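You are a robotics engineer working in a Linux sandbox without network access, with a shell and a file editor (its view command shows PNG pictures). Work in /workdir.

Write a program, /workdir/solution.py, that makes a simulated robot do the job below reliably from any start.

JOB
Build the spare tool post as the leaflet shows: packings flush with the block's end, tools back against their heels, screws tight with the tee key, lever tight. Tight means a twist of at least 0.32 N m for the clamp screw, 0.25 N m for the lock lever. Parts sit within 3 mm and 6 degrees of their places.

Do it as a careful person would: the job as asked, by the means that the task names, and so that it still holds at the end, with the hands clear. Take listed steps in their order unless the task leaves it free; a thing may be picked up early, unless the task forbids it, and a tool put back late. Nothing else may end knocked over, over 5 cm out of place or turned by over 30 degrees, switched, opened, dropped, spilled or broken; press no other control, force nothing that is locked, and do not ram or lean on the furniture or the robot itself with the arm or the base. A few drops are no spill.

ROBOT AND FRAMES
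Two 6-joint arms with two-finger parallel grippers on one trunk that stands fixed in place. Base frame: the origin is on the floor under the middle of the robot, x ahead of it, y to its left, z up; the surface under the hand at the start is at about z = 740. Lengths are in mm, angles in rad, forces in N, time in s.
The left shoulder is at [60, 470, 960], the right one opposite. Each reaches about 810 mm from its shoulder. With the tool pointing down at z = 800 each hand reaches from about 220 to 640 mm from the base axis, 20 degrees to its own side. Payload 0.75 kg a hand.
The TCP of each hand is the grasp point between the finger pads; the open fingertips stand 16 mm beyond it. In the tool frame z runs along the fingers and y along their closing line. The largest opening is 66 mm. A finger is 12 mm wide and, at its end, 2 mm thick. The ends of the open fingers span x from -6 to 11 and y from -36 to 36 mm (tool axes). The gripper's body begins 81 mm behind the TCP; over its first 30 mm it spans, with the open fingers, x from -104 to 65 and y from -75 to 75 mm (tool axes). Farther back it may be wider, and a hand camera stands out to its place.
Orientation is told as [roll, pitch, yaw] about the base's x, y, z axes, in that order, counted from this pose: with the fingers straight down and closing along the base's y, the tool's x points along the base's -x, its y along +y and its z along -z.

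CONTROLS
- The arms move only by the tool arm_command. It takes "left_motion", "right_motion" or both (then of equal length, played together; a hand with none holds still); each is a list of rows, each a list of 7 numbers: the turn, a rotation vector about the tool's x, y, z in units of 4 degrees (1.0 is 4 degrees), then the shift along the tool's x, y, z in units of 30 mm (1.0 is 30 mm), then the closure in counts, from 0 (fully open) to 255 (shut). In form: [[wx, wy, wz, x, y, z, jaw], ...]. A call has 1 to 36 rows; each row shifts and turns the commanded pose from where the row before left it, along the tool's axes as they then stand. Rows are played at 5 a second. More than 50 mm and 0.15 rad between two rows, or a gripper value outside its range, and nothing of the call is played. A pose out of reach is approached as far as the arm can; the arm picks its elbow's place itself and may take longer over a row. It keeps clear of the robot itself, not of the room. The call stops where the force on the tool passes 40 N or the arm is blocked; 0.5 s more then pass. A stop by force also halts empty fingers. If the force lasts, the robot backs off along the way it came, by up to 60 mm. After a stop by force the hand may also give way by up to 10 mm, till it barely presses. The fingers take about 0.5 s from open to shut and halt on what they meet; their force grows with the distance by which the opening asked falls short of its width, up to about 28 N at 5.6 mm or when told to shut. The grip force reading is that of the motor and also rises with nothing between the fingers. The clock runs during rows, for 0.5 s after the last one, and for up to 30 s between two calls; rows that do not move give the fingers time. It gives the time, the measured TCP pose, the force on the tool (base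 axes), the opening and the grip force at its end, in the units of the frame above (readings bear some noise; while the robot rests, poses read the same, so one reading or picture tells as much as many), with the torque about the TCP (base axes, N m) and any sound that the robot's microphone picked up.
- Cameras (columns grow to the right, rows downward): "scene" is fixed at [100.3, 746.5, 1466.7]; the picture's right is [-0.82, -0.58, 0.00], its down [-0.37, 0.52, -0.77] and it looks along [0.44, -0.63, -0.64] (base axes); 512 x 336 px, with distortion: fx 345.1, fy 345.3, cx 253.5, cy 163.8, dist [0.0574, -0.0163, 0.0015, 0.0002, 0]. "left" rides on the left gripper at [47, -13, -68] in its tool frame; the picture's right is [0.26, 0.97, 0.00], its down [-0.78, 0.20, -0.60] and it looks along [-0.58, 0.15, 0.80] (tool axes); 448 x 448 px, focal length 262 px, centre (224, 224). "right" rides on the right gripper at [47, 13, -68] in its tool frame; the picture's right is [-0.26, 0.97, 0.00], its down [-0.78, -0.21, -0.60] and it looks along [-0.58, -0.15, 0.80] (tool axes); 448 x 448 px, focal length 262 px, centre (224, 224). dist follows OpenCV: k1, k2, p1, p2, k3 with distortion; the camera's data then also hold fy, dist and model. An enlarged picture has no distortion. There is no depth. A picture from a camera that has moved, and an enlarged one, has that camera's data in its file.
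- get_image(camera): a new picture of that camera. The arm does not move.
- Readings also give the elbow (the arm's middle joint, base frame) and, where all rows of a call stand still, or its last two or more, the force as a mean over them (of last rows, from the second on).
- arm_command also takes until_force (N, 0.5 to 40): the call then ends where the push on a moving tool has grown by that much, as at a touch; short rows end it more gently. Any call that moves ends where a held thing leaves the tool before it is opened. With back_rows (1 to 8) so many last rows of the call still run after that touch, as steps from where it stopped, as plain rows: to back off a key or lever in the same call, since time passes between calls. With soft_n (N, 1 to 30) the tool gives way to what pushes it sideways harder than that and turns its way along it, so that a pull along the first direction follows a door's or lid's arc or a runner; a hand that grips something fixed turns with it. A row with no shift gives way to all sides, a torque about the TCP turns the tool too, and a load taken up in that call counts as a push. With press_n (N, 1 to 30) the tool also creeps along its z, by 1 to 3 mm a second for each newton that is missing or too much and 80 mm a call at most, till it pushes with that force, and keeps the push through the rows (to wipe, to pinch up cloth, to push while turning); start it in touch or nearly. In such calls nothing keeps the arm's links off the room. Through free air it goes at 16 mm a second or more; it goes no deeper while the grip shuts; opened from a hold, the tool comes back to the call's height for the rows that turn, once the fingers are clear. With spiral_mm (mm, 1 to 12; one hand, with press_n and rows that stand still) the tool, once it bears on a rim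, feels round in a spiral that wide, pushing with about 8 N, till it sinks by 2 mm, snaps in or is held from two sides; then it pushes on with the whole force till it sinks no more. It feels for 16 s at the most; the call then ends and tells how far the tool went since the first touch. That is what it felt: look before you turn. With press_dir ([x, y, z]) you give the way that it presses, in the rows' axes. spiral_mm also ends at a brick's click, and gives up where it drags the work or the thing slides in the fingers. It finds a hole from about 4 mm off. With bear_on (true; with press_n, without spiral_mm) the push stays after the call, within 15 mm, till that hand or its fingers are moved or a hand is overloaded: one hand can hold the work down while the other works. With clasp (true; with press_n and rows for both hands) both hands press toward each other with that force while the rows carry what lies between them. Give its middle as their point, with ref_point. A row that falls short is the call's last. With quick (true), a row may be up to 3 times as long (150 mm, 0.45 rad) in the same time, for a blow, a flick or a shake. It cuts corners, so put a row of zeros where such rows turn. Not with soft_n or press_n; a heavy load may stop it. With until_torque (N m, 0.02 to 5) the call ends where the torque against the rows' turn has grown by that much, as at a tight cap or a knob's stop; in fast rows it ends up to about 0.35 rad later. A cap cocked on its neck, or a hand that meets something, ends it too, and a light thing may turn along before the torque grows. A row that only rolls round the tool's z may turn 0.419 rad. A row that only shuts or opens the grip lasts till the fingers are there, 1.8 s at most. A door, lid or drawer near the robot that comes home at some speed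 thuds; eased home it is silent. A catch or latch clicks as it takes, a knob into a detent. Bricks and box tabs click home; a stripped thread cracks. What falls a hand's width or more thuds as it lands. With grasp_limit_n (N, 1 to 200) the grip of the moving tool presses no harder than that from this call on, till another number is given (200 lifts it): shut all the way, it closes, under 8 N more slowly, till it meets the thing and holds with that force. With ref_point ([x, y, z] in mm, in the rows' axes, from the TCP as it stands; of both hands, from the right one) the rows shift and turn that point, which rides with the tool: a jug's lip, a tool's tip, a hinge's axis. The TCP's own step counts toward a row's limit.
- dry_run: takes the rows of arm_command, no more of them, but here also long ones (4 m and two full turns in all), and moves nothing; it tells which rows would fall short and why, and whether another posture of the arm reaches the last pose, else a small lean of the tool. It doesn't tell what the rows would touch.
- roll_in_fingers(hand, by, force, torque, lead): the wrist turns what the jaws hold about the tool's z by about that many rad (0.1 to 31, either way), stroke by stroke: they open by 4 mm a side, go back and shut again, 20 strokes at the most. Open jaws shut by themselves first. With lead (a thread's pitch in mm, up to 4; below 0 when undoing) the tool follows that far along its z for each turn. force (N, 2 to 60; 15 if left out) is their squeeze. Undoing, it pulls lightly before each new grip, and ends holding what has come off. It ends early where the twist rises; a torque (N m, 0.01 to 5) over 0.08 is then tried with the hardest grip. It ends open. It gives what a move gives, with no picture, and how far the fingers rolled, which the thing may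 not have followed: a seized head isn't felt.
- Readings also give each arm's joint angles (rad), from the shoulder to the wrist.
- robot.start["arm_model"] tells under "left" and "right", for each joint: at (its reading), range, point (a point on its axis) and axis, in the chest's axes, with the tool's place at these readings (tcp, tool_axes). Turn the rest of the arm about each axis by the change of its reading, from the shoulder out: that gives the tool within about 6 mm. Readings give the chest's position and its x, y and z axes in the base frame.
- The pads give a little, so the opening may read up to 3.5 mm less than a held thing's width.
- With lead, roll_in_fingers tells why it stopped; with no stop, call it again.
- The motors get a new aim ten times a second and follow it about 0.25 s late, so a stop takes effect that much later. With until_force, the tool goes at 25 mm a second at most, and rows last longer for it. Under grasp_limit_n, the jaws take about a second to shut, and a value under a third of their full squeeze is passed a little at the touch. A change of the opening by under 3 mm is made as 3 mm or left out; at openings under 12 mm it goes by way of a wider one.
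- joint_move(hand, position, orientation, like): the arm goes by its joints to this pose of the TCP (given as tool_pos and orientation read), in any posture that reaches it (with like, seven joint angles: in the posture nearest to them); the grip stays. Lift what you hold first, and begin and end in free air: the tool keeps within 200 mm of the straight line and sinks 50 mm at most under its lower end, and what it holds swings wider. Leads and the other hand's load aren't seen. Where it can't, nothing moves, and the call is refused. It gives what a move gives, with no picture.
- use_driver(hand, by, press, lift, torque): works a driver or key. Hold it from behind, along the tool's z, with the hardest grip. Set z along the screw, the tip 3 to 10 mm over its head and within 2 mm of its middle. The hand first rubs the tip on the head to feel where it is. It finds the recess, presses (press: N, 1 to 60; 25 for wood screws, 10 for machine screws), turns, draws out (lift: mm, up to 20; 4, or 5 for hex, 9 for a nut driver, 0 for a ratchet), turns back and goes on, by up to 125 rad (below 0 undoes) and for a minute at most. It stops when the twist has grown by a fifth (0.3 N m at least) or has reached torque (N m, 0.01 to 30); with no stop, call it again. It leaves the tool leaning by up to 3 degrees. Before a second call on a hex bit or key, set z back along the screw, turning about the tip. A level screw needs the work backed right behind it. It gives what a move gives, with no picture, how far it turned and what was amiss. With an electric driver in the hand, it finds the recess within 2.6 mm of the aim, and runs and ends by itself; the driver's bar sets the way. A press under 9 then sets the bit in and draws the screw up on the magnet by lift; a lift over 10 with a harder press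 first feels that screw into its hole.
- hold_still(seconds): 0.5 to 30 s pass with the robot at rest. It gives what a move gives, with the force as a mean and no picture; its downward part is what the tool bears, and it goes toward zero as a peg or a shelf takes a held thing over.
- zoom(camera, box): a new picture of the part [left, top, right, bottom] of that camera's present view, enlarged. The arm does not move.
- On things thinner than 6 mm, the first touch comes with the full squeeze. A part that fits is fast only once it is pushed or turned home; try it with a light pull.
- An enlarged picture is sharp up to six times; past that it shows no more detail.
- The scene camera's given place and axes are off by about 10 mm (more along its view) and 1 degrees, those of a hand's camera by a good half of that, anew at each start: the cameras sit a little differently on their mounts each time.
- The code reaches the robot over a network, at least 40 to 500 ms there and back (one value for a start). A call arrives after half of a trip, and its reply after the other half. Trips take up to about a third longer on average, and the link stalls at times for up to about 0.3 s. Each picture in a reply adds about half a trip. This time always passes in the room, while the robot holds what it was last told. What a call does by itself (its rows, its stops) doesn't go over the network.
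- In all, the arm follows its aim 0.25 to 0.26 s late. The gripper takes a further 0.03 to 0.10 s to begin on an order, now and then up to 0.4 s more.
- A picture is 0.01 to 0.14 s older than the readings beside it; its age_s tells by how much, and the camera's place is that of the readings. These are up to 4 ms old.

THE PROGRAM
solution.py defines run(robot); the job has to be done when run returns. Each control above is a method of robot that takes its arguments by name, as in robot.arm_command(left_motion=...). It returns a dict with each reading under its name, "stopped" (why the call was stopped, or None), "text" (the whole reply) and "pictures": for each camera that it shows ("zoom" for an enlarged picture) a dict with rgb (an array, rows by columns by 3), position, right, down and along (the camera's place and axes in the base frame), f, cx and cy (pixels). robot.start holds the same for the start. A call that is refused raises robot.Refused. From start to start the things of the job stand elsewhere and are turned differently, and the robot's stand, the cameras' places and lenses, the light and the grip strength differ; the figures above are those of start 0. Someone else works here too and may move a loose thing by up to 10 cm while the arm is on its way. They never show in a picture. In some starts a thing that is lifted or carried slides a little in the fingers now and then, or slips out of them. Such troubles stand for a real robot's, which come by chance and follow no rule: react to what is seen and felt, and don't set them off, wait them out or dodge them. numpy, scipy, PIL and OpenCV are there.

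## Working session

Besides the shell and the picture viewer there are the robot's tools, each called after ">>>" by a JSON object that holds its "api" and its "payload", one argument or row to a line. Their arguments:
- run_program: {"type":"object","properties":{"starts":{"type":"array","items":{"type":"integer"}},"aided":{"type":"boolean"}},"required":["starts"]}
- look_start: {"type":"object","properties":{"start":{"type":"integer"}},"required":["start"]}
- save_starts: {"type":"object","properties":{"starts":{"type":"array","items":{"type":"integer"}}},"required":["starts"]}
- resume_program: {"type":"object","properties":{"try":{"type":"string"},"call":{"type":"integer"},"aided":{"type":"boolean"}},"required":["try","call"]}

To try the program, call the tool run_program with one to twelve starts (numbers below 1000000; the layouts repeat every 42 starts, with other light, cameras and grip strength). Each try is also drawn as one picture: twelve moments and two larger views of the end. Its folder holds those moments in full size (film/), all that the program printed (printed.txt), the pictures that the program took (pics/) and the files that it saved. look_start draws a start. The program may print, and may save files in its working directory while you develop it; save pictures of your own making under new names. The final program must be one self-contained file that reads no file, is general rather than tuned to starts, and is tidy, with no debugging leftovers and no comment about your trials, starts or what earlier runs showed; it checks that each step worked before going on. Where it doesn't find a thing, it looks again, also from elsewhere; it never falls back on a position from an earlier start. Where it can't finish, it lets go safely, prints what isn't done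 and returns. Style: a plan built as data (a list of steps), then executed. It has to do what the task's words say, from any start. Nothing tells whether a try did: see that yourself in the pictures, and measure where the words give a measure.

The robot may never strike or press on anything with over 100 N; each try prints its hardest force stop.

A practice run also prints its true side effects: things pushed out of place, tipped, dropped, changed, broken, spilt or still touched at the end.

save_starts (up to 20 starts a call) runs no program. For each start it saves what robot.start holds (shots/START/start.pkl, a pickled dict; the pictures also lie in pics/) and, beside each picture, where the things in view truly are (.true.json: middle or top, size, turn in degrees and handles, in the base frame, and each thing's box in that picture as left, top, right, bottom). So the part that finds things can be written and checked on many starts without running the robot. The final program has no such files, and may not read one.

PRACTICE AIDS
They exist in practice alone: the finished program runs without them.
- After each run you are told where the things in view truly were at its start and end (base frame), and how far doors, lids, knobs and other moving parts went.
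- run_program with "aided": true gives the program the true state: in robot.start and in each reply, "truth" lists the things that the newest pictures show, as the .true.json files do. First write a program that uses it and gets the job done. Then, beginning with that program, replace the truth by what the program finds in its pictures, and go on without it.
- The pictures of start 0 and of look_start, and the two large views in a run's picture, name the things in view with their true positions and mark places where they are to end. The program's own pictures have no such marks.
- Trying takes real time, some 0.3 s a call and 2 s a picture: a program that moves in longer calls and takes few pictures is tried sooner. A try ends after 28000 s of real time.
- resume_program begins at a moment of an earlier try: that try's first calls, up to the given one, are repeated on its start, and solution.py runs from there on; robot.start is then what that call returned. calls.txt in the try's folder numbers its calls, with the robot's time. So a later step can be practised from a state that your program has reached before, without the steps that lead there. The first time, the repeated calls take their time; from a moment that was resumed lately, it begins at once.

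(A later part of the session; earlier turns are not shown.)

View /workdir/runs/071_start33/film.png

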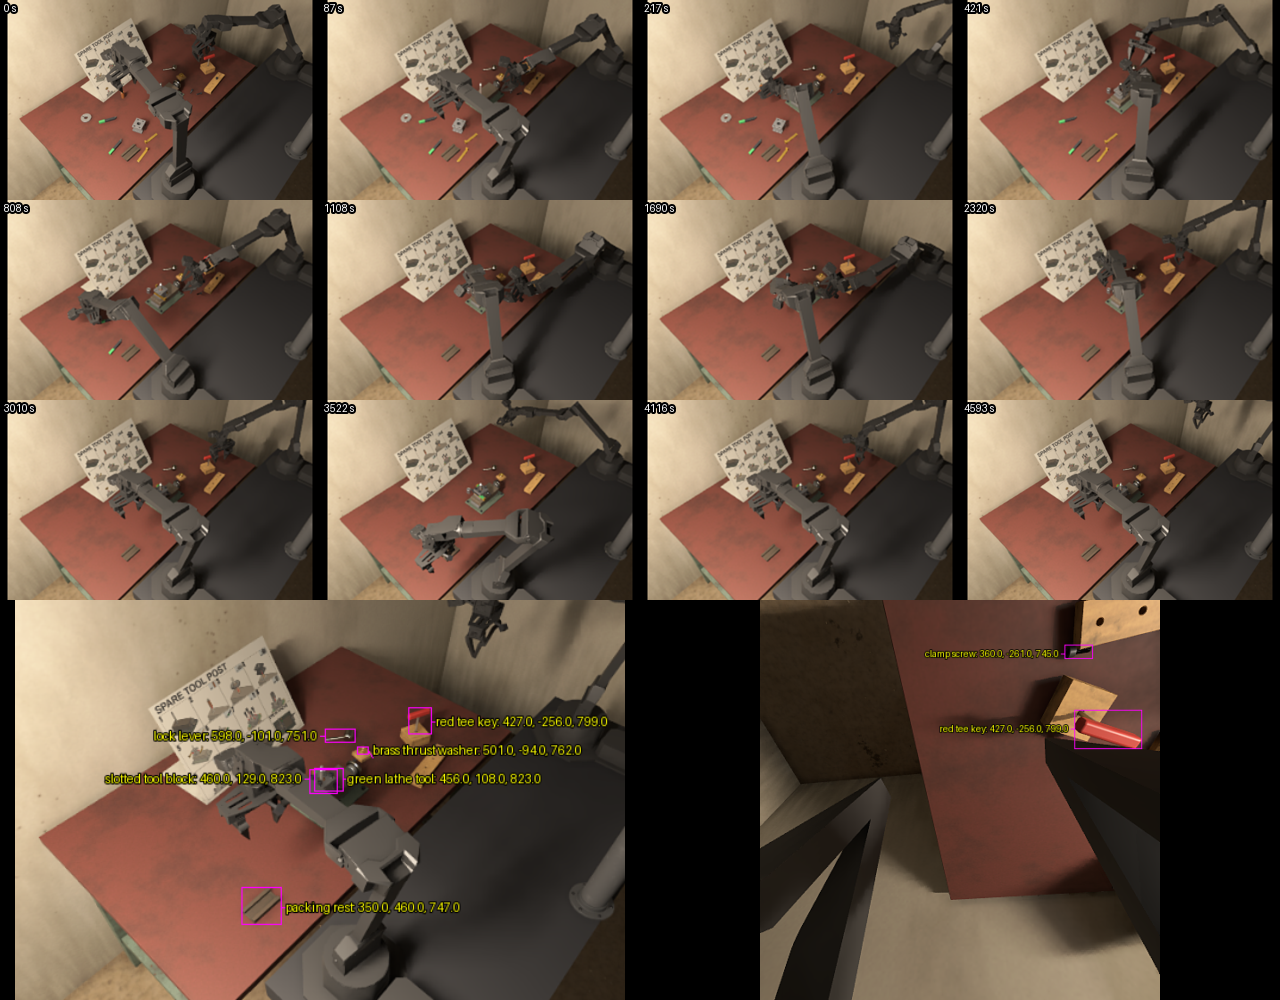

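View /workdir/runs/071_start38/film.png

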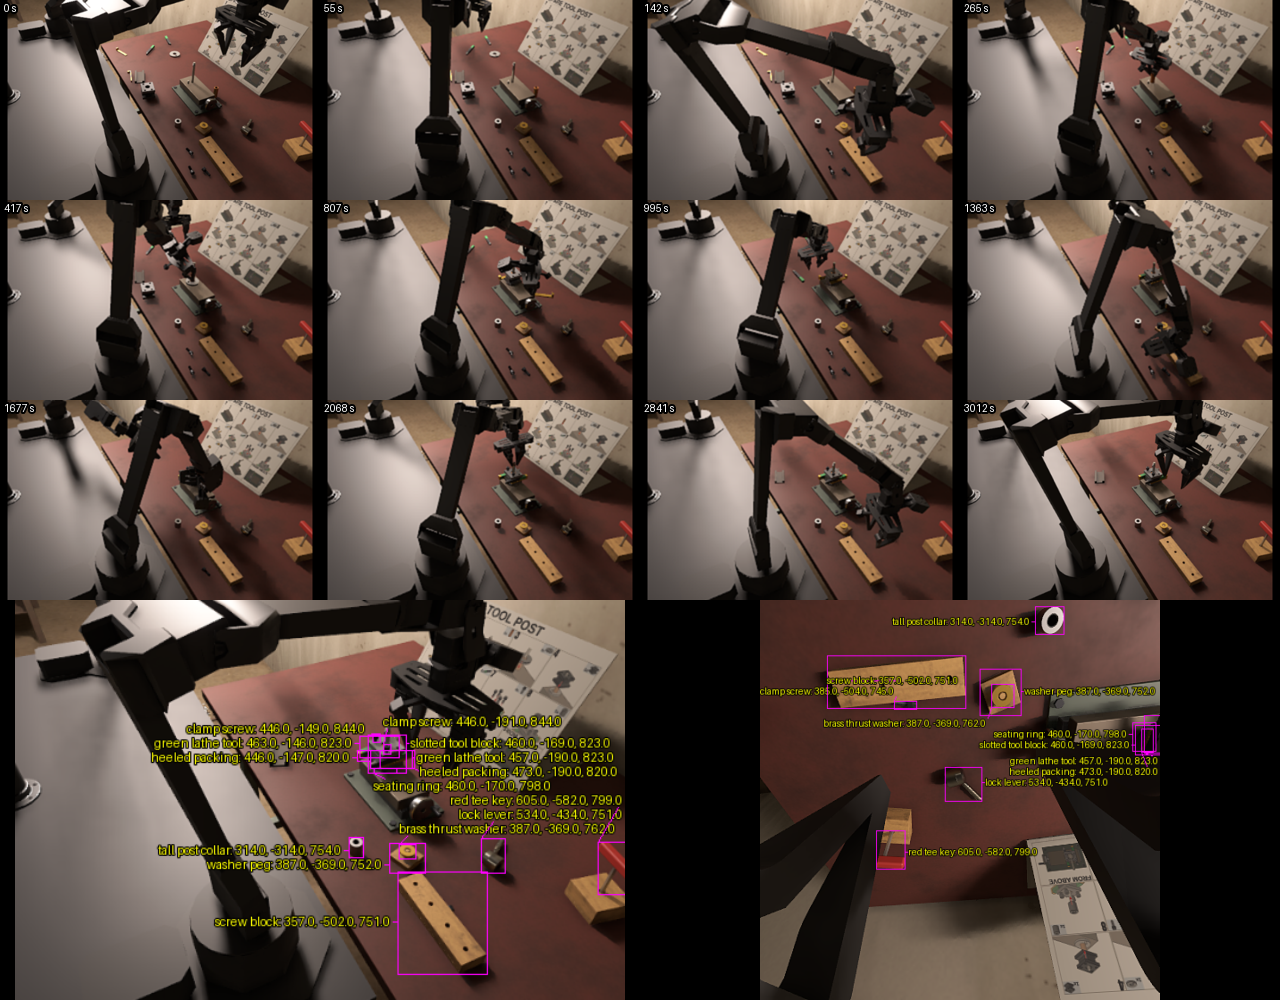

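```bash
cd /workdir; cat src/3_parts.py; cat tmp/s.py; awk '$2>1920 && $2<2330' runs/071_start33/calls.txt | grep -E "zoom|get_image" | awk '{printf "%s:%s ", $1,$4}'; echo; awk '$2>2345' runs/071_start38/calls.txt | grep -E "zoom|get_image" | awk '{printf "%s:%s ", $1,$4}'
```

```text
# ---------------------------------------------------------------- the things of the job

STUD_TOP = 96.7
SLIDE_HEIGHT = 53.6
PIN = np.array([-19.0, 0, 0])
PACKING_PLACES = [rz(turn) @ at(-13, 21.3, 9.7) for turn in (0, np.pi)]
ON_PACKING = at(16, 0, 5)
HANDLE = at(10, 0, 21.5) @ ry(-19 * DEG)
SCREW_HOLES = [np.array([x, y, 42.0]) for x in (-14.1, 14.1) for y in (21.3, -21.3)]
PITCH, LEAD_IN, SCREW_TRAVEL = 1.25, 6.6, 14.5
BORED = 'sleeve', 'ring', 'block', 'collar', 'washer'


def slide_shape():
    s = Shape().box((-36, -108, -25), (36, 42, 0)).box((-29, -116.3, -46.1), (29, 47.4, -25))
    s.box((-62.2, -130.4, -SLIDE_HEIGHT), (62.2, 62.2, -46.1))
    s.rod((0, 0, 0), (0, 0, STUD_TOP - 0.8), 4.76, rims=[0]).rim((0, 0, STUD_TOP), 4)
    s.rod(PIN, PIN + 14 * Z, 3, rims=[0]).rim(PIN + 15 * Z, 2.3)
    s.rod((0, -118.8, -13), (0, -130.8, -13), 17).rod((0, -130.8, -13), (0, -140, -13), 24.4)
    for x, y in itertools.product((-50.3, 50.3), (50.4, -118.8)):
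        s.rod((x, y, -46.1), (x, y, -40.6), 6.2)
    return s.hull(list(itertools.product((-22, 22), (-140, -166), (-35, 9))))


def block_shape():
    s = Shape().box((-26, -28, 0), (26, 28, 9.7)).box((-26, -28, 31.3), (26, 28, 42))
    s.box((-26, -14.5, 9.7), (26, 14.5, 31.3), edges='xz').rim((0, 0, 42), 10.3)
    for hole in SCREW_HOLES:
        s.rim(hole, 4.7)
    return s


def with_nose(s):
    s.prism([(35.4, 6), (48.8, 6), (45.8, 1.4), (35.4, -2.8)], 9.4, 12)
    return s.prism([(35.4, 6), (48, 6), (45, 1.2), (35.4, -5.6)], 1.9, 9.4)


def lever_shape():
    s = Shape().rod((0, 0, 0), (0, 0, 27.6), 15).rim((0, 0, 18.2), 15).rim((0, 0, 0), 6.5)
    s.hull(np.concatenate([15 * circle(16) + 27.6 * Z, 10.5 * circle(16) + 30.9 * Z])).rim(30.9 * Z, 10.5)
    return s.rod(*apply(HANDLE, [0 * X, 62 * X]), 4.4, rims=[])


def key_shape():
    s, hexagon = Shape().rounded_box((-36, -7, 89.5), (36, 7, 106), 3.2, 'red'), 3.46 * circle(6)
    for corner in hexagon:
        s.line(corner, corner + 89.5 * Z)
    return s.line(*hexagon, hexagon[0]).hull(np.concatenate([hexagon, hexagon + 89.5 * Z]))


def screw_block_shape():
    s = Shape().box((-85, -22, 0), (85, 22, 22), 'wood')
    for x in (-66, -22, 22, 66):
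        s.rim((x, 0, 22), 4.5)
    return s


SHAPES = {
    'slide': slide_shape(),
    'sleeve': Shape().rod((0, 0, 0), (0, 0, 48), 9, 'bronze').rim(48 * Z, 6.24),
    'ring': Shape().rod((0, 0, 0), (0, 0, 8), 27).rim(8 * Z, 10.3).rim(PIN + 8 * Z, 4.9),
    'block': block_shape(),
    'packing': Shape().box((-39, -6, 0), (39, 6, 5), 'brass').box((-39, -6, 5), (-32, 6, 17), 'brass'),
    'tool': with_nose(Shape().box((-48, -6, 0), (-17.5, 6, 12), 'green').box((-17.5, -6, 0), (35.4, 6, 12))),
    'screw': Shape().rod(22 * Z, 30 * Z, 6.5, 'dark').rod((0, 0, 0), 22 * Z, 3.7, 'dark', [0]).rim(30 * Z, 3.5),
    'collar': Shape().rod((0, 0, 0), (0, 0, 28), 12).rim(28 * Z, 6.4),
    'washer': Shape().rod((0, 0, 0), (0, 0, 5), 14, 'brass').rim(5 * Z, 6.4),
    'lever': lever_shape(),
    'key': key_shape(),
    'key block': Shape().box((-32, -32, 0), (32, 32, 34), 'wood').rim(34 * Z, 4.5),
    'peg': Shape().box((-22, -22, 0), (22, 22, 11.7), 'wood').rod(11.7 * Z, 20 * Z, 8, 'wood', rims=[]),
    'screw block': screw_block_shape(),
    'rest': (Shape().box((-42, -22, 0), (42, -12.4, 14)).box((-42, 12.4, 0), (42, 22, 14))
             .box((-42, -12.4, 0), (42, 12.4, 5.4))),
    'leaflet': (Shape().box((-96, -210, 0), (96, 210, 3))
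                .hull([(x + d, y, z) for x, z in ((-96, 0), (-10, 265)) for y in (-210, 210) for d in (0, 8)])),
}
PIN_HOLE = Shape().rim(PIN + 8 * Z, 4.9)
NOSE = with_nose(Shape().box((-48, -6, 0), (35.4, 6, 12), edges=''))


def resting(kind, turn, raised=0.0):
    """A way to lie on the table, with the shape's middle over the origin."""
    corners = apply(turn, SHAPES[kind].corners)
    return at(*-apply(turn, SHAPES[kind].middle)[:2], raised - corners[:, 2].min()) @ turn


UPRIGHT, QUARTER = np.eye(4), np.pi / 2
LIES = {kind: [resting(kind, *way) for way in ways] for kind, ways in {
    'leaflet': [[UPRIGHT]], 'screw block': [[UPRIGHT]], 'key block': [[UPRIGHT]], 'peg': [[UPRIGHT]],
    'block': [[UPRIGHT], [ry(QUARTER)], [rx(QUARTER)], [rx(np.pi)]],
    'ring': [[UPRIGHT]], 'rest': [[UPRIGHT]],
    'key': [[UPRIGHT, 6], [rx(QUARTER + 2 * DEG)]],
    'tool': [[UPRIGHT], [ry(-QUARTER)]],
    'lever': [[ry(9 * DEG) @ rx(QUARTER)], [ry(9 * DEG) @ rx(-QUARTER)], [UPRIGHT], [ry(-11 * DEG) @ rx(np.pi)]],
    'packing': [[UPRIGHT], [rx(QUARTER)], [rx(-QUARTER)], [UPRIGHT, 7], [ry(0.3)], [ry(-0.3)],
                [ry(9.5 * DEG) @ rx(np.pi)], [ry(-QUARTER)]],
    'sleeve': [[UPRIGHT], [ry(QUARTER)]],
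    'collar': [[UPRIGHT], [ry(QUARTER)]],
    'washer': [[UPRIGHT, 20], [UPRIGHT]],
    'screw': [[ry(83 * DEG)], [UPRIGHT, 6]],
}.items()}
ONLY_AFTER_A_FALL = {'block': (1, 2, 3), 'tool': (1,), 'lever': (3,), 'packing': (6, 7)}
COUNTS = {'packing': 2, 'tool': 2, 'screw': 4}
WEIGHTS = {'block': 5.7, 'lever': 1.7, 'ring': 1.2, 'tool': 1.0}


# ---------------------------------------------------------------- the gripper, in its tool frame

TIP = np.array([2.9, 0, 16.0])
FINGER = [[(8, 0, 16), (-2.1, 0, 16), (7.5, 2.2, 16), (-2.1, 2.2, 16),
           (17, 4.9, -30), (-18.5, 4.5, -30), (17, 21.8, -30), (-18.5, 21.8, -30)],
          [(17, 4.9, -30), (-18.5, 4.5, -30), (17, 21.8, -30), (-18.5, 21.8, -30)]
          + list(itertools.product((29, -25), (6, 24), (-45, -55)))
          + list(itertools.product((17, -22), (6, 26), [-81]))]
FINGER_EDGES = [[(16.53, 4.95, -30), (7.98, 0, 16), (-2.11, 0, 16), (-23.67, 5.88, -45)],
                [(7.51, 2.18, 16), (16.96, 21.79, -30)],
                [(8.27, 4.95, -35), (1.26, 1.98, -1.43), (-13.58, 5.88, -45)]]
BODY = [((-28, -75, -116), (28, 75, -81)), ((-30, -30, -215), (30, 30, -116)),
        ((-104, -28, -175), (-28, 28, -98)), ((28, -27, -92), (66, 27, -62))]
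HAND_BALLS = np.array([(-45, 0, -135, 75), (0, 45, -100, 45), (0, -45, -100, 45), (40, 0, -77, 40),
                       (0, 0, -50, 55), (0, 0, -5, 40)])
OPEN = 66.0


def both_fingers(corners, opening):
    return [(np.array(corners) + opening / 2 * Y) * [1, side, 1] for side in (-1, 1)]


@functools.lru_cache(None)
def finger_shape(opening):
    s = Shape()
    for piece in FINGER:
        for corners in both_fingers(piece, opening):
            s.hull(corners)
    return s


@functools.lru_cache(None)
def gripper_shape(opening):
    s = Shape()
    s.solids += finger_shape(opening).solids
    for low, high in BODY:
        s.box(low, high)
    return s


def finger_outline(opening):
    s = Shape()
    for edge in FINGER_EDGES:
        for corners in both_fingers(edge, opening):
            s.line(*corners)
    return s


def tool_axes(azimuth, tilt=0.0, roll=0.0):
    """The fingers point down, then tilt so that they point toward the azimuth; the camera is behind them."""
    return rz(azimuth) @ ry(np.pi - tilt) @ rz(roll)

# usage: s.py run tag|calls... : montage of views with their last fits per kind
exec(open('/workdir/tmp/g.py').read())
import os
run=sys.argv[1];L=load(run if 'start' in run else run+'*');sel=[]
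for a in sys.argv[2:]:
    if a.isdigit(): sel+=[l for l in L if l['call']==int(a)]
    elif '-' in a and a[0].isdigit(): x,y=map(int,a.split('-'));sel+=[l for l in L if x<=l['call']<=y]
    else: sel+=[l for l in L if l['tag']==a]
ims=[];sc=float(os.environ.get('S',1))
for l in sel:
    last={}
    for f in l['fits']: last[f[0]]=f
    v=mk(l);items=[(SHAPES[k],v.camera@inv(f[5])@f[1]) for k,f in last.items() if k]
    ims.append(draw(v,[] if os.environ.get('N') else items,sc,float(os.environ.get('GM',.7))))
mont(ims,min(len(ims),int(os.environ.get('C',3))),'tmp/m.png',[f"{l['call']} {l['side']} {l['tag']}" for l in sel])
815:zoom 816:zoom 818:get_image 820:get_image 822:get_image 824:get_image 826:get_image 828:get_image 831:get_image 834:get_image 836:get_image 838:get_image 840:get_image 842:get_image 844:get_image 846:get_image 849:zoom 851:zoom 853:get_image 855:get_image 857:get_image 859:get_image 861:get_image 863:get_image 865:get_image 868:get_image 870:get_image 872:get_image 874:get_image 876:get_image 878:get_image 880:get_image 883:zoom 885:zoom 887:zoom 889:zoom 891:zoom 893:zoom 895:zoom 897:zoom 899:zoom 901:zoom 903:zoom 905:zoom 907:zoom 909:zoom 911:zoom 913:zoom 915:zoom 917:zoom 919:zoom 921:zoom 923:zoom 925:zoom 927:get_image 929:get_image 931:get_image 933:get_image 935:get_image 937:get_image 939:get_image 942:get_image 944:get_image 946:get_image 949:get_image 951:get_image 953:get_image 955:get_image 958:zoom 960:zoom 962:zoom 964:zoom 966:zoom 968:zoom 970:zoom 972:zoom 974:zoom 976:zoom 978:zoom 980:zoom 982:zoom 984:zoom 986:zoom 
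878:zoom 879:zoom 881:get_image 883:get_image 885:get_image 887:get_image 889:get_image 891:get_image 893:get_image 896:get_image 898:get_image 900:get_image 902:get_image 904:get_image 906:get_image 908:get_image 911:get_image 913:get_image 915:get_image 917:get_image 919:get_image 921:get_image 923:get_image 926:get_image 928:get_image 930:get_image 932:get_image 934:get_image 936:get_image 938:get_image 941:zoom 943:zoom 945:zoom 947:zoom 949:zoom 952:zoom 954:zoom 956:zoom 958:zoom 960:zoom 962:zoom 964:zoom 966:zoom 968:zoom 970:get_image 972:get_image 974:get_image 976:get_image 978:get_image 980:get_image 982:get_image 985:get_image 987:get_image 989:get_image 991:get_image 993:get_image 995:get_image 997:get_image 1000:zoom 1002:zoom 1004:zoom 1006:zoom 1008:zoom 1010:zoom 1012:zoom 1014:zoom 1016:zoom 1018:zoom 1020:zoom 1022:zoom 1028:zoom 1030:zoom 1032:zoom 1034:zoom 1036:zoom 1038:zoom 1044:zoom 1046:zoom 1048:zoom 1050:zoom 1052:zoom 1054:zoom 1060:zoom 1062:zoom 1064:zoom 1066:zoom 1068:zoom 1070:zoom 1076:zoom 1078:zoom 1080:zoom 1082:zoom 1084:zoom 1086:zoom 1092:zoom 1094:zoom 1096:zoom 1098:zoom 1100:zoom 1102:zoom 
```

```bash
cd /workdir; cat > tmp/pm.py <<'PY'
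import sys,glob,cv2,numpy as np
run=sys.argv[1];ims=[]
for c in sys.argv[2:]:
    fs=glob.glob(f'/workdir/runs/{run}/pics/{int(c):03d}_*.png')
    for f in fs:
        im=cv2.imread(f);im=np.uint8(255*(im/255)**.7);im=cv2.resize(im,(330,330));cv2.putText(im,f.split('/')[-1],(3,14),0,.45,(0,255,255));ims.append(im)
C=4
while len(ims)%C: ims.append(ims[0]*0)
cv2.imwrite('/workdir/tmp/m.png',np.vstack([np.hstack(ims[k:k+C]) for k in range(0,len(ims),C)]))
PY
python tmp/pm.py 071_start33 815 816 849 851 883 885 887 889 836 838 840 842; cp tmp/m.png tmp/m1.png; python tmp/pm.py 071_start38 878 879 1028 1030 1032 1034 1036 1038
```

```text
Traceback (most recent call last):
  File "/workdir/tmp/pm.py", line 9, in <module>
    cv2.imwrite('/workdir/tmp/m.png',np.vstack([np.hstack(ims[k:k+C]) for k in range(0,len(ims),C)]))
                                     ~~~~~~~~~^^^^^^^^^^^^^^^^^^^^^^^^^^^^^^^^^^^^^^^^^^^^^^^^^^^^^^
ValueError: need at least one array to concatenate
```

View /workdir/tmp/m1.png

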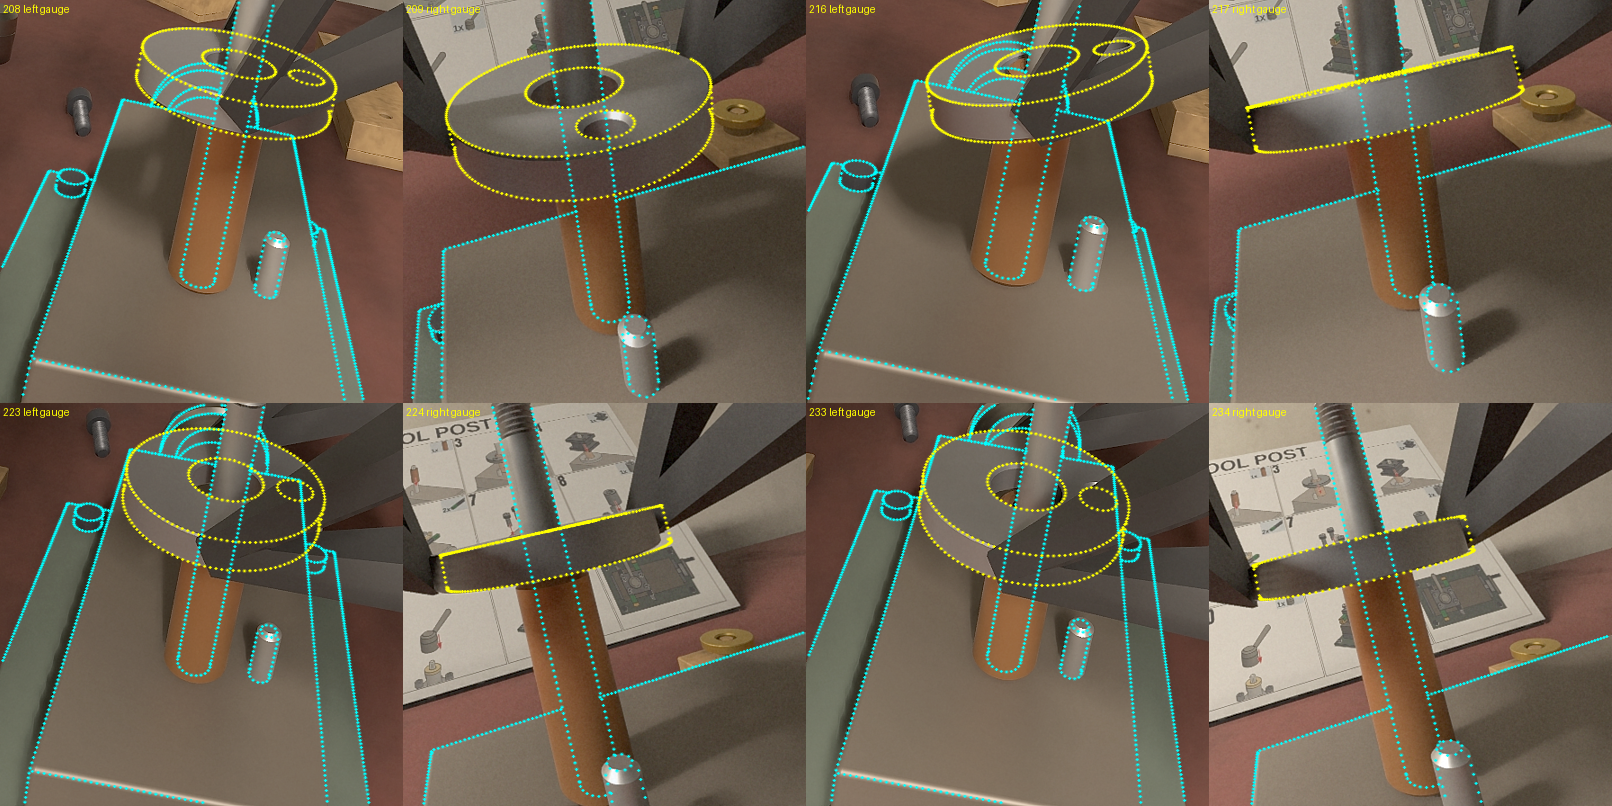

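View /workdir/tmp/m.png

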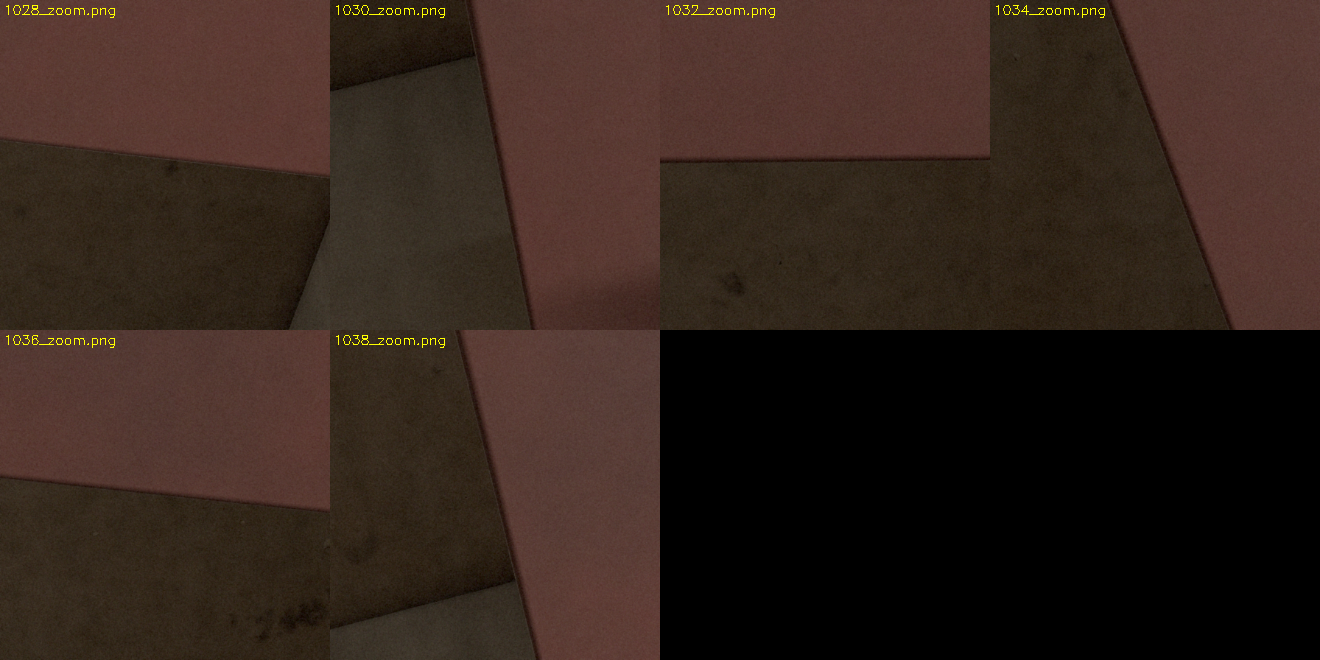

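```bash
cd /workdir; for s in 33 38; do ls runs/071_start$s/pics | grep png | sed 's/_.*//' | sort -n | awk '{printf "%s ", $1}' | fold -w 4000 | cut -c1-2600; echo; echo; done; cat src/2_vision.py | sed -n 120,320p
```

```text
000 000 000 002 006 010 013 015 018 021 024 026 029 031 035 038 040 043 045 048 051 053 057 060 062 065 067 070 072 076 078 081 083 085 088 090 095 097 100 103 106 118 119 129 130 134 135 137 140 142 156 157 169 170 177 178 181 182 184 187 189 200 201 210 211 217 218 221 223 225 227 230 239 240 244 245 251 252 257 258 279 280 290 291 293 296 298 317 319 322 338 341 343 354 355 372 373 384 385 389 390 396 397 401 402 404 406 408 420 421 427 428 447 448 456 457 460 469 470 474 475 477 479 481 492 493 495 496 507 508 520 521 523 525 528 541 542 547 548 553 554 582 583 598 599 618 619 621 624 626 646 647 655 656 660 661 701 702 721 722 739 740 743 745 748 763 770 772 774 785 786 788 789 800 801 806 807 846 847 865 866 879 880 882 884 886 888 890 892 895 898 900 902 904 907 909 911 914 916 918 920 922 924 926 928 930 933 935 937 939 941 943 945 948 950 953 955 957 959 961 963 965 967 969 971 973 975 977 979 981 983 985 987 989 991 993 995 997 999 1002 1004 1006 1009 1011 1013 1016 1018 1020 1022 1025 1027 1029 1031 1033 1035 1037 1039 1041 1043 1045 1047 1049 1052 1054 1056 1058 1060 1064 1065 1067 1068 1070 1071 1077 1079 1081 1084 1086 1088 1090 1093 1095 1097 1099 1101 1103 1106 1110 1112 1114 1116 1118 1120 1122 1124 1126 1129 1131 1133 1135 1137 1139 1141 1144 1146 1148 1150 1152 1154 1156 1158 1160 1162 1164 1167 1169 1171 1173 1175 1177 1179 1181 1183 1185 1187 1189 1191 1193 1195 1198 1200 1202 1204 1206 1208 1210 1213 1215 1217 1219 1221 1223 1225 1228 1230 1232 1234 1236 1238 1240 1242 1244 1246 1248 1252 1253 1255 1256 1258 1259 1265 1267 1269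 1271 1273 1275 1277 1280 1282 1284 1286 1288 1290 1292 1296 1298 1300 1302 1304 1306 1308 1310 1312 1315 1317 1319 1321 1323 1325 1327 1330 1332 1334 1336 1338 1340 1342 1344 1346 1348 1350 1352 1354 1357 1359 1361 1363 1365 1367 1369 1371 1373 1375 1377 1379 1381 1383 1385 1387 1390 1392 1394 1396 1398 1400 1403 1406 1408 1410 1412 1414 1416 1418 1420 1423 1425 1427 1429 1431 1433 1435 1437 1439 1441 1446 1447 1449 1450 1452 1453 1459 1461 1463 1465 1467 1469 1471 1474 1476 1478 1480 1482 1484 1486 1489 1491 1493 1496 1498 1500 1502 1504 1506 1508 1510 1513 1515 1517 1519 1521 1523 1525 1528 1530 1532 1534 1536 1538 1540 1542 1544 1546 1548 1550 1552 1554 1556 1558 1560 1562 1564 1566 1568 1570 1573 1575 1577 1579 1581 1583 1585 1588 1590 1592 1594 1596 1598 1600 1603 1605 1607 1609 1611 1613 1615 1617 1619 1621 1623 1625 1627 1629 1633 1634 1637 1638 1640 1641 1647 1650 1652 1654 1656 1658 1660 1663 1665 1667 1669 1671 1673 1675 1678 1680 1682 1684 1686 1688 1690 1692 1694 1696 1698 1700 1702 1705 1707 1709


000 000 000 002 006 010 013 016 018 021 023 028 031 034 036 040 043 046 048 051 054 058 060 063 066 069 071 074 078 080 083 085 088 090 092 097 099 102 112 113 122 123 126 127 129 132 134 146 154 156 158 170 171 177 178 188 189 193 194 196 198 200 211 212 223 224 235 236 239 240 243 245 247 259 260 268 269 287 288 298 299 301 303 305 314 320 322 326 336 343 345 347 357 358 363 364 373 374 383 384 388 389 397 398 402 403 405 407 409 419 425 427 430 439 440 442 444 447 449 452 461 462 466 467 482 483 490 491 493 502 503 508 509 511 513 515 522 528 531 534 542 543 545 546 566 567 573 574 576 578 580 595 596 602 603 607 608 643 644 657 658 671 672 674 676 678 689 690 696 697 709 710 716 717 725 726 730 731 775 776 790 791 804 805 807 810 812 822 823 832 833 837 838 897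 898 946 947 949 951 953 955 957 959 961 964 966 968 970 972 974 976 980 982 984 986 988 990 992 995 997 999 1001 1003 1005 1007 1010 1012 1014 1016 1018 1021 1024 1026 1028 1030 1032 1034 1036 1038 1040 1042 1044 1046 1048 1050 1052 1055 1057 1059 1061 1063 1065 1067 1070 1072 1074 1076 1079 1081 1083 1085 1087 1089 1091 1093 1099 1101 1103 1105 1107 1109 1115 1117 1119 1121 1123 1125 1132 1134 1136 1138 1140 1142 1148 1150 1152 1154 1156 1158 1164 1166 1168 1170 1172 1174 


    return a + np.outer((np.arange(n) + 0.5) / n, b - a), np.tile(unit(b - a), (n, 1))


TINTS = {'table': [(0.3, 0.1), (0.45, 0.16)], 'steel': [(0.06, 0.04), (0.14, 0.16)],
         'brass': [(0.23, 0.6), (0.08, 0.4)], 'wood': [(0.28, 0.4)], 'bronze': [(0.52, 0.42), (0.65, 0.6)],
         'green': [(-0.45, 0.4)], 'red': [(0.8, 0.12)]}
PAINTS = [*TINTS, 'dark']
LIKENESS = np.array([[0.45 * (seen == wanted) + 0.55 * (seen not in ('table', 'dark') and (seen, wanted) != ('wood', 'dark'))
                      for wanted in PAINTS] for seen in PAINTS], np.float32)


def edge_strength(across, lengthwise):
    g = np.maximum(across - 1.5 * lengthwise, 0) ** 2
    return g / (g + 0.025 ** 2)


class View:
    """A picture with the pose of its camera, and the (shape, pose) pairs that may block its sight."""

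    def __init__(self, picture, camera, blockers=()):
        self.rgb, self.f, self.camera, self.blockers = picture['rgb'], picture['f'], camera, list(blockers)
        self.centre = np.array([picture['cx'], picture['cy']]) - 0.5
        smooth = cv2.GaussianBlur(self.rgb.astype(np.float32), (0, 0), 1.0)
        level = cv2.GaussianBlur(smooth.mean(2), (0, 0), 5)[..., None] + 14
        self.gx, self.gy = (cv2.Sobel(smooth, cv2.CV_32F, *d, scale=1 / 8) / level for d in ((1, 0), (0, 1)))

    def pixels(self, points):
        P = apply(inv(self.camera), points)
        return self.centre + self.f * P[..., :2] / np.maximum(P[..., 2:], 1)

    def ground(self, pixels, height):
        """Where the rays through these pixels meet a level plane."""
        flat = (np.asarray(pixels, float) - self.centre) / self.f
        rays = flat @ self.camera[:3, :2].T + self.camera[:3, 2]
        return self.camera[:3, 3] + rays * (height - self.camera[2, 3]) / np.minimum(rays[..., 2:], -0.05)

    def sees(self, points):
        u, eye = self.pixels(points), self.camera[:3, 3]
        seen = ((u > 2) & (u < len(self.rgb) - 3)).all(1) & ((points - eye) @ self.camera[:3, 2] > 15)
        for shape, T in self.blockers:
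            rays, middle = points[seen] - eye, apply(T, shape.middle) - eye
            if (length(np.cross(unit(rays), middle)) < shape.radius).any():
                seen[seen] = ~shape.hides(apply(inv(T), eye), apply(inv(T), points[seen]))
        return seen

    def outline(self, shape, T, spacing=7):
        """The points of a shape's edges in sight, their pixels and the edges' normals there."""
        eye = apply(inv(T), self.camera[:3, 3])
        points, directions = shape.edges(eye, max(0.5, spacing * length(eye) / self.f))
        points = apply(T, points)
        seen = self.sees(points)
        points, directions = points[seen], directions[seen] @ T[:3, :3].T
        u = self.pixels(points)
        return points, u, unit(self.pixels(points + 0.01 * directions) - u)[:, ::-1] * [1, -1]

    def crossings(self, u, normals, reach):
        """The picture's edges met along each normal: how far away they are and how clear."""
        steps, tangents = np.arange(-reach, reach + 1), normals[:, ::-1] * [1, -1]
        gx = gy = 0
        for aside in (-1.5, 0, 1.5):
            where = ((u + aside * tangents)[:, None] + steps[:, None] * normals[:, None]).astype(np.float32)
            gx, gy = (s + cv2.remap(g, where, None, cv2.INTER_LINEAR) / 3 for s, g in ((gx, self.gx), (gy, self.gy)))
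        across, lengthwise = (length(gx * d[:, None, :1] + gy * d[:, None, 1:]) for d in (normals, tangents))
        a, b, c = across[:, :-2], across[:, 1:-1], across[:, 2:]
        offsets = steps[1:-1] + np.clip((a - c) / np.minimum(2 * (a - 2 * b + c), -1e-9), -0.5, 0.5)
        return offsets, np.where((b >= a) & (b > c), edge_strength(b, lengthwise[:, 1:-1]), 0)

    def edge_map(self, direction, low, high):
        """How near each pixel of a box is to an edge with a normal, given in eighths of a half turn."""
        (a, b), (c, d), (x, y, _) = np.maximum(low, 0), high, circle(16)[direction]
        gx, gy = self.gx[b:d, a:c], self.gy[b:d, a:c]
        g = np.float32(edge_strength(length(gx * x + gy * y), length(gy * x - gx * y)))
        g = cv2.GaussianBlur(cv2.dilate(g, np.ones((3, 3))), (0, 0), 1.5)
        return np.pad(g, ((b - low[1], d - b - g.shape[0]), (a - low[0], c - a - g.shape[1])))

    def paints(self):
        """How much each pixel looks like each paint, by the logarithms of red / green and green / blue."""
        logs = np.log(cv2.GaussianBlur(self.rgb.astype(np.float32), (0, 0), 1.0) + 18)
        u, v, level = logs[..., 0] - logs[..., 1], logs[..., 1] - logs[..., 2], logs[..., 0]
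        misfit = np.array([np.min([(u - a) ** 2 + (v - b) ** 2 for a, b in tints], 0) for tints in TINTS.values()])
        like = np.exp((misfit.min(0) - misfit) / 0.01)
        like /= like.sum(0)
        glare = like[1] * (self.rgb[..., 1] > 225) / 2
        like[1:3] += [-glare, glare]
        usual = np.average(level, weights=like[0] + 1e-6)
        return np.dstack([*like, like[1] * np.clip(0.5 + 3 * (usual - level), 0, 1)]).astype(np.float16)

    def paints_on(self, grid, size):
        """The paints seen on a level grid, weighted by how steeply each is looked at."""
        K = np.array([[self.f, 0, self.centre[0]], [0, self.f, self.centre[1]], [0, 0, 1]])
        rays = np.dstack([*np.indices(self.clear.shape)[::-1], self.clear * 0 + 1]) @ np.linalg.inv(K).T
        weights = np.float32(self.clear * np.maximum(-unit(rays) @ self.camera[2, :3], 0) ** 4)
        return cv2.warpPerspective(self.paints * weights[..., None], K @ inv(self.camera)[:3] @ grid, size,
                                   flags=cv2.WARP_INVERSE_MAP | cv2.INTER_NEAREST)

    def silhouette(self, *placed):
        """For each pixel, the number of the paint that the (shape, pose) pairs put there, else 0."""
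        mask = np.zeros(self.rgb.shape[:2], np.uint8)
        for shape, T in placed:
            for hull, paint in shape.solids:
                corners = apply(T, hull.points)
                if ((corners - self.camera[:3, 3]) @ self.camera[:3, 2]).max() > 15:
                    outline = cv2.convexHull(np.int32(8 * self.pixels(corners)))
                    cv2.fillConvexPoly(mask, outline, PAINTS.index(paint), shift=3)
        return mask

    def clear(self):
        """The pixels that no blocker covers."""
        return cv2.erode(np.uint8(self.silhouette(*self.blockers) == 0), np.ones((5, 5)), borderValue=0)

    def scale(self, point):
        """Pixels to the mm at a point."""
        return self.f / length(point - self.camera[:3, 3])

    def overlap(self, shape, T):
        """How well a shape covers its paints, and leaves none of them uncovered close by."""
        mask = self.silhouette((shape, T))
        near = cv2.dilate(mask, np.ones((int(16 * self.scale(apply(T, shape.middle))) | 1,) * 2))
        where = (near > 0) & (self.clear > 0)
        likes, inside = self.paints[where] @ LIKENESS, mask[where] > 0
        like = likes[np.arange(len(likes)), np.where(inside, mask[where], near[where])]
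        return like[inside].sum() / (inside.sum() + like[~inside].sum() + 1)

    def colours(self, shape, T):
        """How well the picture agrees at each green or brass point of a shape that is in sight."""
        found = []
        for paint, alike in (('green', ['green']), ('brass', ['brass', 'wood'])):
            points = shape.skin[0][shape.skin[1] == paint]
            points = apply(T, points[~shape.hides(apply(inv(T), self.camera[:3, 3]), points)])
            u, v = self.pixels(points[self.sees(points)]).astype(int).T
            found += list(self.paints[v, u] @ np.isin(PAINTS, alike))
        return found

    def best_shift(self, shape, T, reach):
        """The shift in pixels that lays a shape's edges best on the picture's, and how well."""
        points, u, normals = self.outline(shape, T, 8)
        total, reach, directions = 0, int(min(reach, 60)), np.round(heading(normals.T) * 8 / np.pi).astype(int) % 8
        for direction in set(directions):
            pixels = u[directions == direction].round().astype(int)
            near = self.edge_map(direction, pixels.min(0) - reach - 4, pixels.max(0) + reach + 5)
            for a, b in pixels - pixels.min(0) + 4:
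                total = total + near[b:b + 2 * reach + 1:2, a:a + 2 * reach + 1:2]
        if len(u) == 0:
            return np.zeros(2), 0.0
        return np.array(np.unravel_index(total.argmax(), total.shape))[::-1] * 2 - reach, total.max() / (len(u) + 5)

    def slid(self, shape, T, reach, level=False):
        """A pose moved across the picture, or on its level, to where its edges fit best."""
        middle = apply(T, shape.middle if shape.solids else np.zeros(3))
        shift, _ = self.best_shift(shape, T, reach)
        if level and unit(middle - self.camera[:3, 3])[2] < -0.35:
            return at(*self.ground(self.pixels(middle) + shift, middle[2]) - middle) @ T
        return at(*self.camera[:3, :2] @ shift * apply(inv(self.camera), middle)[2] / self.f) @ T


def shows_colours(views, shape, T):
    """False if the views should show green or brass of a shape at T, and none does."""
    found = [np.mean(colours) for view in views if len(colours := view.colours(shape, T)) > 12]
    return max(found, default=1) > 0.1


@dataclass
class Fit:
    pose: np.ndarray
    information: np.ndarray
    score: float
    points: int


def refine(shape, start, prior, views, widths=(8, 5, 3, 2, 1.3, 1), pivot=None):
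    """Fits a shape's edges to the views.  The prior tells how well start is known, about the pivot."""
    to_pivot = np.eye(4) if pivot is None else at(*apply(inv(start), pivot))
    first = T = start @ to_pivot
    for width in widths:
        rows, offsets, strengths = [], [], []
        for view in views:
            points, u, normals = view.outline(shape, T @ inv(to_pivot))
            if len(points) < 3:
                continue
            P = apply(inv(view.camera), points)
            pull = view.f / P[:, 2:] * np.c_[normals, -(normals * P[:, :2]).sum(1) / P[:, 2]] @ view.camera[:3, :3].T
            rows.append(np.c_[np.cross(points - T[:3, 3], pull), pull])
            for store, found in zip((offsets, strengths), view.crossings(u, normals, int(3 * width + 2))):
                store.append(found)
        if sum(map(len, rows)) < 8:
            return Fit(start, np.zeros((6, 6)), 0.0, 0)
        J, offsets, strengths = (np.concatenate(part) for part in (rows, offsets, strengths))
        step, so_far = np.zeros(6), gap(T, first)
        for _ in range(4):
            votes = strengths * np.exp(-0.5 * ((offsets - (J @ step)[:, None]) / width) ** 2)
            total = votes.sum(1)
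            weights = total / (total + 0.25) / (2 * width) ** 2
            information = J.T @ (J * weights[:, None])
            wanted = (votes * offsets).sum(1) / (total + 1e-9)
            step = np.linalg.solve(information + prior, J.T @ (weights * wanted) - prior @ so_far)
        T = nudge(T, step)
    score = (strengths * np.exp(-0.5 * ((offsets - (J @ step)[:, None]) / 1.5) ** 2)).max(1).mean()
    return Fit(T @ inv(to_pivot), information, score, len(J))
```

```bash
cd /workdir; ls exp tmp/*.py | tr '\n' ' '; echo; sed -n 60,111p src/dev.py; cat exp/full.py; cat tmp/g.py
```

```text
tmp/a1.py tmp/ba1.py tmp/body.py tmp/cal.py tmp/cl.py tmp/col.py tmp/cov.py tmp/crankf.py tmp/d1.py tmp/det.py tmp/det2.py tmp/drops.py tmp/e1.py tmp/e2.py tmp/e3.py tmp/e4.py tmp/e5.py tmp/e6.py tmp/e7.py tmp/e8.py tmp/e9.py tmp/ed.py tmp/f_arm.py tmp/f_fing.py tmp/f_fing2.py tmp/f_fr.py tmp/f_link.py tmp/f_parts.py tmp/f_slide.py tmp/ff.py tmp/final_raw.py tmp/g.py tmp/geo.py tmp/gr.py tmp/h.py tmp/ins.py tmp/ins2.py tmp/ins3.py tmp/key.py tmp/kin.py tmp/lead.py tmp/lv.py tmp/lv2.py tmp/mem.py tmp/mock.py tmp/mont.py tmp/mv.py tmp/pk.py tmp/pl.py tmp/pl2.py tmp/pl3.py tmp/pm.py tmp/q.py tmp/r2.py tmp/r3.py tmp/r4.py tmp/reach.py tmp/rl.py tmp/rl2.py tmp/rm.py tmp/rm2.py tmp/s.py tmp/short.py tmp/sl.py tmp/sock.py tmp/sp.py tmp/st.py tmp/sv.py tmp/sw.py tmp/t.py tmp/t1.py tmp/t2.py tmp/t3.py tmp/t4.py tmp/t5.py tmp/t6.py tmp/th.py tmp/tip.py tmp/tq.py tmp/tt.py tmp/undef.py tmp/v1.py tmp/v2.py tmp/v3.py tmp/v4.py tmp/wk.py tmp/wr.py  exp: base.py cfg.py drop.py e1.py e2.py e3.py e4.py e5.py full.py lever.py r.py ring.py stud.py vis.py x1.py x10.py x11.py x12.py x13.py x14.py x15.py x16.py x17.py x18.py x19.py x2.py x20.py x21.py x3.py x4.py x5.py x6.py x7.py x8.py x9.py 
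    dump()

_follow=Arm.follow
def _f(self,path,*a,**k):
    q0=self.q.copy();lead=self.lead.copy();band=self.band.copy()
    try: _follow(self,path,*a,**k)
    finally: D.moves.append(dict(side=self.side,tag=D.tag,call=D.calls,q0=q0,path=np.array(path),q=self.q.copy(),lead=lead,band=band,cmd=inverse(self.side,self.command),W=np.r_[self.reply[self.side+'_ft_torque'],self.reply[self.side+'_contact_force']]))
Arm.follow=_f

def traced(name,info=None):
    f=globals()[name]
    def g(*a,**k):
        old=D.tag;D.tag=name
        try: r=f(*a,**k)
        finally: D.tag=old
        if info: say(' ',name,info(r,*a))
        return r
    globals()[name]=g
traced('take',lambda a,c,s,i,g:f"{s.thing.kind} {a.side} skew {s.skew/DEG:.0f} moved {G(s.thing.pose,s.choice(i,g))} opening {a.opening} of {a.width} tilt {180-lean(a.pose)/DEG:.0f} score {D.views[-1]['fits'][-1][2]:.2f}")
traced('set_down',lambda r,c,a,T:P(T));traced('gauge',lambda r,c,a,t,*b:[[(f[0],round(f[2],2),f[3]) for f in v['fits']] for v in D.views[-2:]])
_insp=Cell.inspect
def _i(s,t):
    old=D.tag;D.tag='inspect';p=t.pose;r=_insp(s,t);D.tag=old;say('  inspect',t.kind,r,P(t.pose),G(t.pose,p));return r
Cell.inspect=_i
def resume(robot,run,name):
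    s=pickle.load(open(f'/workdir/runs/{run}/state_{name}.pkl','rb'))
    old='fitted' in s['things'][0]
    if old: s['things'][0]['mounted']=s['things'][0].pop('fitted')
    c=restore(robot,s)
    if old:
        c.things+=[Thing(k,T) for k,T in pickle.load(open(f'/workdir/tmp/found{run.split("start")[1]}.pkl','rb'))]
        c.table=c.slide.pose[:3,3]+np.array([(x,y,-53.6) for x in range(-200,300,12) for y in range(-590,550,12)])
    for a in c.arms: a.reply=robot.start
    return c
def shots(c,arm,pt,r,tag):
    D.tag=tag
    return [c.view(a,pt+r*np.r_[np.eye(3),-np.eye(3)],1.0) for a in (arm,arm.twin)]
def tr(name,near,r=14):
    T=[t for v in D.views[-2:] for t in (v['truth'] or []) if name in t['name'] and length(np.subtract(t['centre'][:2],near[:2]))<r and t['centre'][2]>795]
    return (T[-1]['centre'],T[-1]['yaw'],T[-1]['tilt']) if T else None
def FT(a): return a.reply[a.side+'_contact_force'],a.reply[a.side+'_ft_torque']
def ktr(near=None):
    T=[t for t in D.views[-1]['truth'] or [] if 'tee key' in t['name'] or ('clamp' in t['name'] and t['centre'][2]>800 and (near is None or length(np.subtract(t['centre'][:2],near[:2]))<8)) or 'slotted' in t['name']]
    return ' '.join(f"{t['name'][-5:]}{[int(v) for v in t['centre']]}y{t['yaw']:.0f}t{t['tilt']}" for t in T)
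def parts():
    T=D.views[-1]['truth'] or [];b=[t for t in T if 'tool block' in t['name']]
    if not b: return None
    b=b[0];B=at(*b['centre'])@rz((wrap((b['yaw']-90)*DEG,np.pi)));row=[]
    for n in ('packing','lathe tool'):
        for t in sorted([t for t in T if n in t['name'] and 'rest' not in t['name'] and length(np.subtract(t['centre'],b['centre']))<45],key=lambda t:-t['centre'][1]):
            row.append(apply(inv(B),t['centre'])[:2].round(1).tolist())
    return b['yaw'],b['tilt'],row
def experiment(robot):
    D.cap=5200
    execute(Cell(robot), PLAN)
import sys,glob;sys.path.insert(0,'/workdir/tmp')
exec(''.join(open(f).read() for f in sorted(glob.glob('/workdir/src/[0-9]_*.py'))))
import pickle
from mont import mont
np.set_printoptions(precision=2,suppress=True,linewidth=200)
def P(T): return f"[{T[0,3]:.1f} {T[1,3]:.1f} {T[2,3]:.1f} | "+' '.join(f'{a:.1f}' for a in Rotation.from_matrix(T[:3,:3]).as_euler('xyz',degrees=True))+']'
def load(run):
    f=glob.glob(f'/workdir/runs/{run}/log.pkl')[0];L=pickle.load(open(f,'rb'))
    if L and 'at' in L[0]:
        b=np.memmap(f.replace('log.pkl','views.bin'),np.uint8,'r')
        for l in L: l['png']=b[l['at'][0]:sum(l['at'])]
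    return L
def mk(l,cam=None):
    v=View(dict(rgb=cv2.imdecode(l['png'],1),f=l['f'],cx=l['c'][0],cy=l['c'][1]),l['camera'] if cam is None else cam,[(finger_shape(round(l['opening'])),l['pose'])]);v.log=l;return v
def draw(view,items,scale=1.5,gamma=.7,flip=True):
    im=cv2.resize((255*(view.rgb/255)**gamma).astype(np.uint8),None,fx=scale,fy=scale,interpolation=cv2.INTER_CUBIC)
    for k,(sh,T) in enumerate(items):
        for u in view.outline(sh,T,5)[1]: cv2.circle(im,tuple(np.round(((u+.5)*scale-.5)*8).astype(int)),7,[(0,255,255),(255,255,0),(255,0,255),(0,255,0)][k%4],-1,cv2.LINE_AA,3)
    return np.ascontiguousarray(im[::-1,::-1]) if flip else im
_d=open('/workdir/src/dev.py').read()
exec('def restore'+_d.split('def restore')[1].split('def run')[0].replace("D.calls=s['call'];",""))
def state(run,name): return restore(None,pickle.load(open(glob.glob(f'/workdir/runs/{run}*/state_{name}.pkl')[0],'rb')))
```

```bash
cd /workdir; python tmp/pm.py 071_start33 879 880 914 916 948 950 904 907 909 911 900 902; cp tmp/m.png tmp/m1.png; python tmp/pm.py 071_start38 946 947 964 966 968 970 972 974 976 980 982 984
```

```text
(no output)
```

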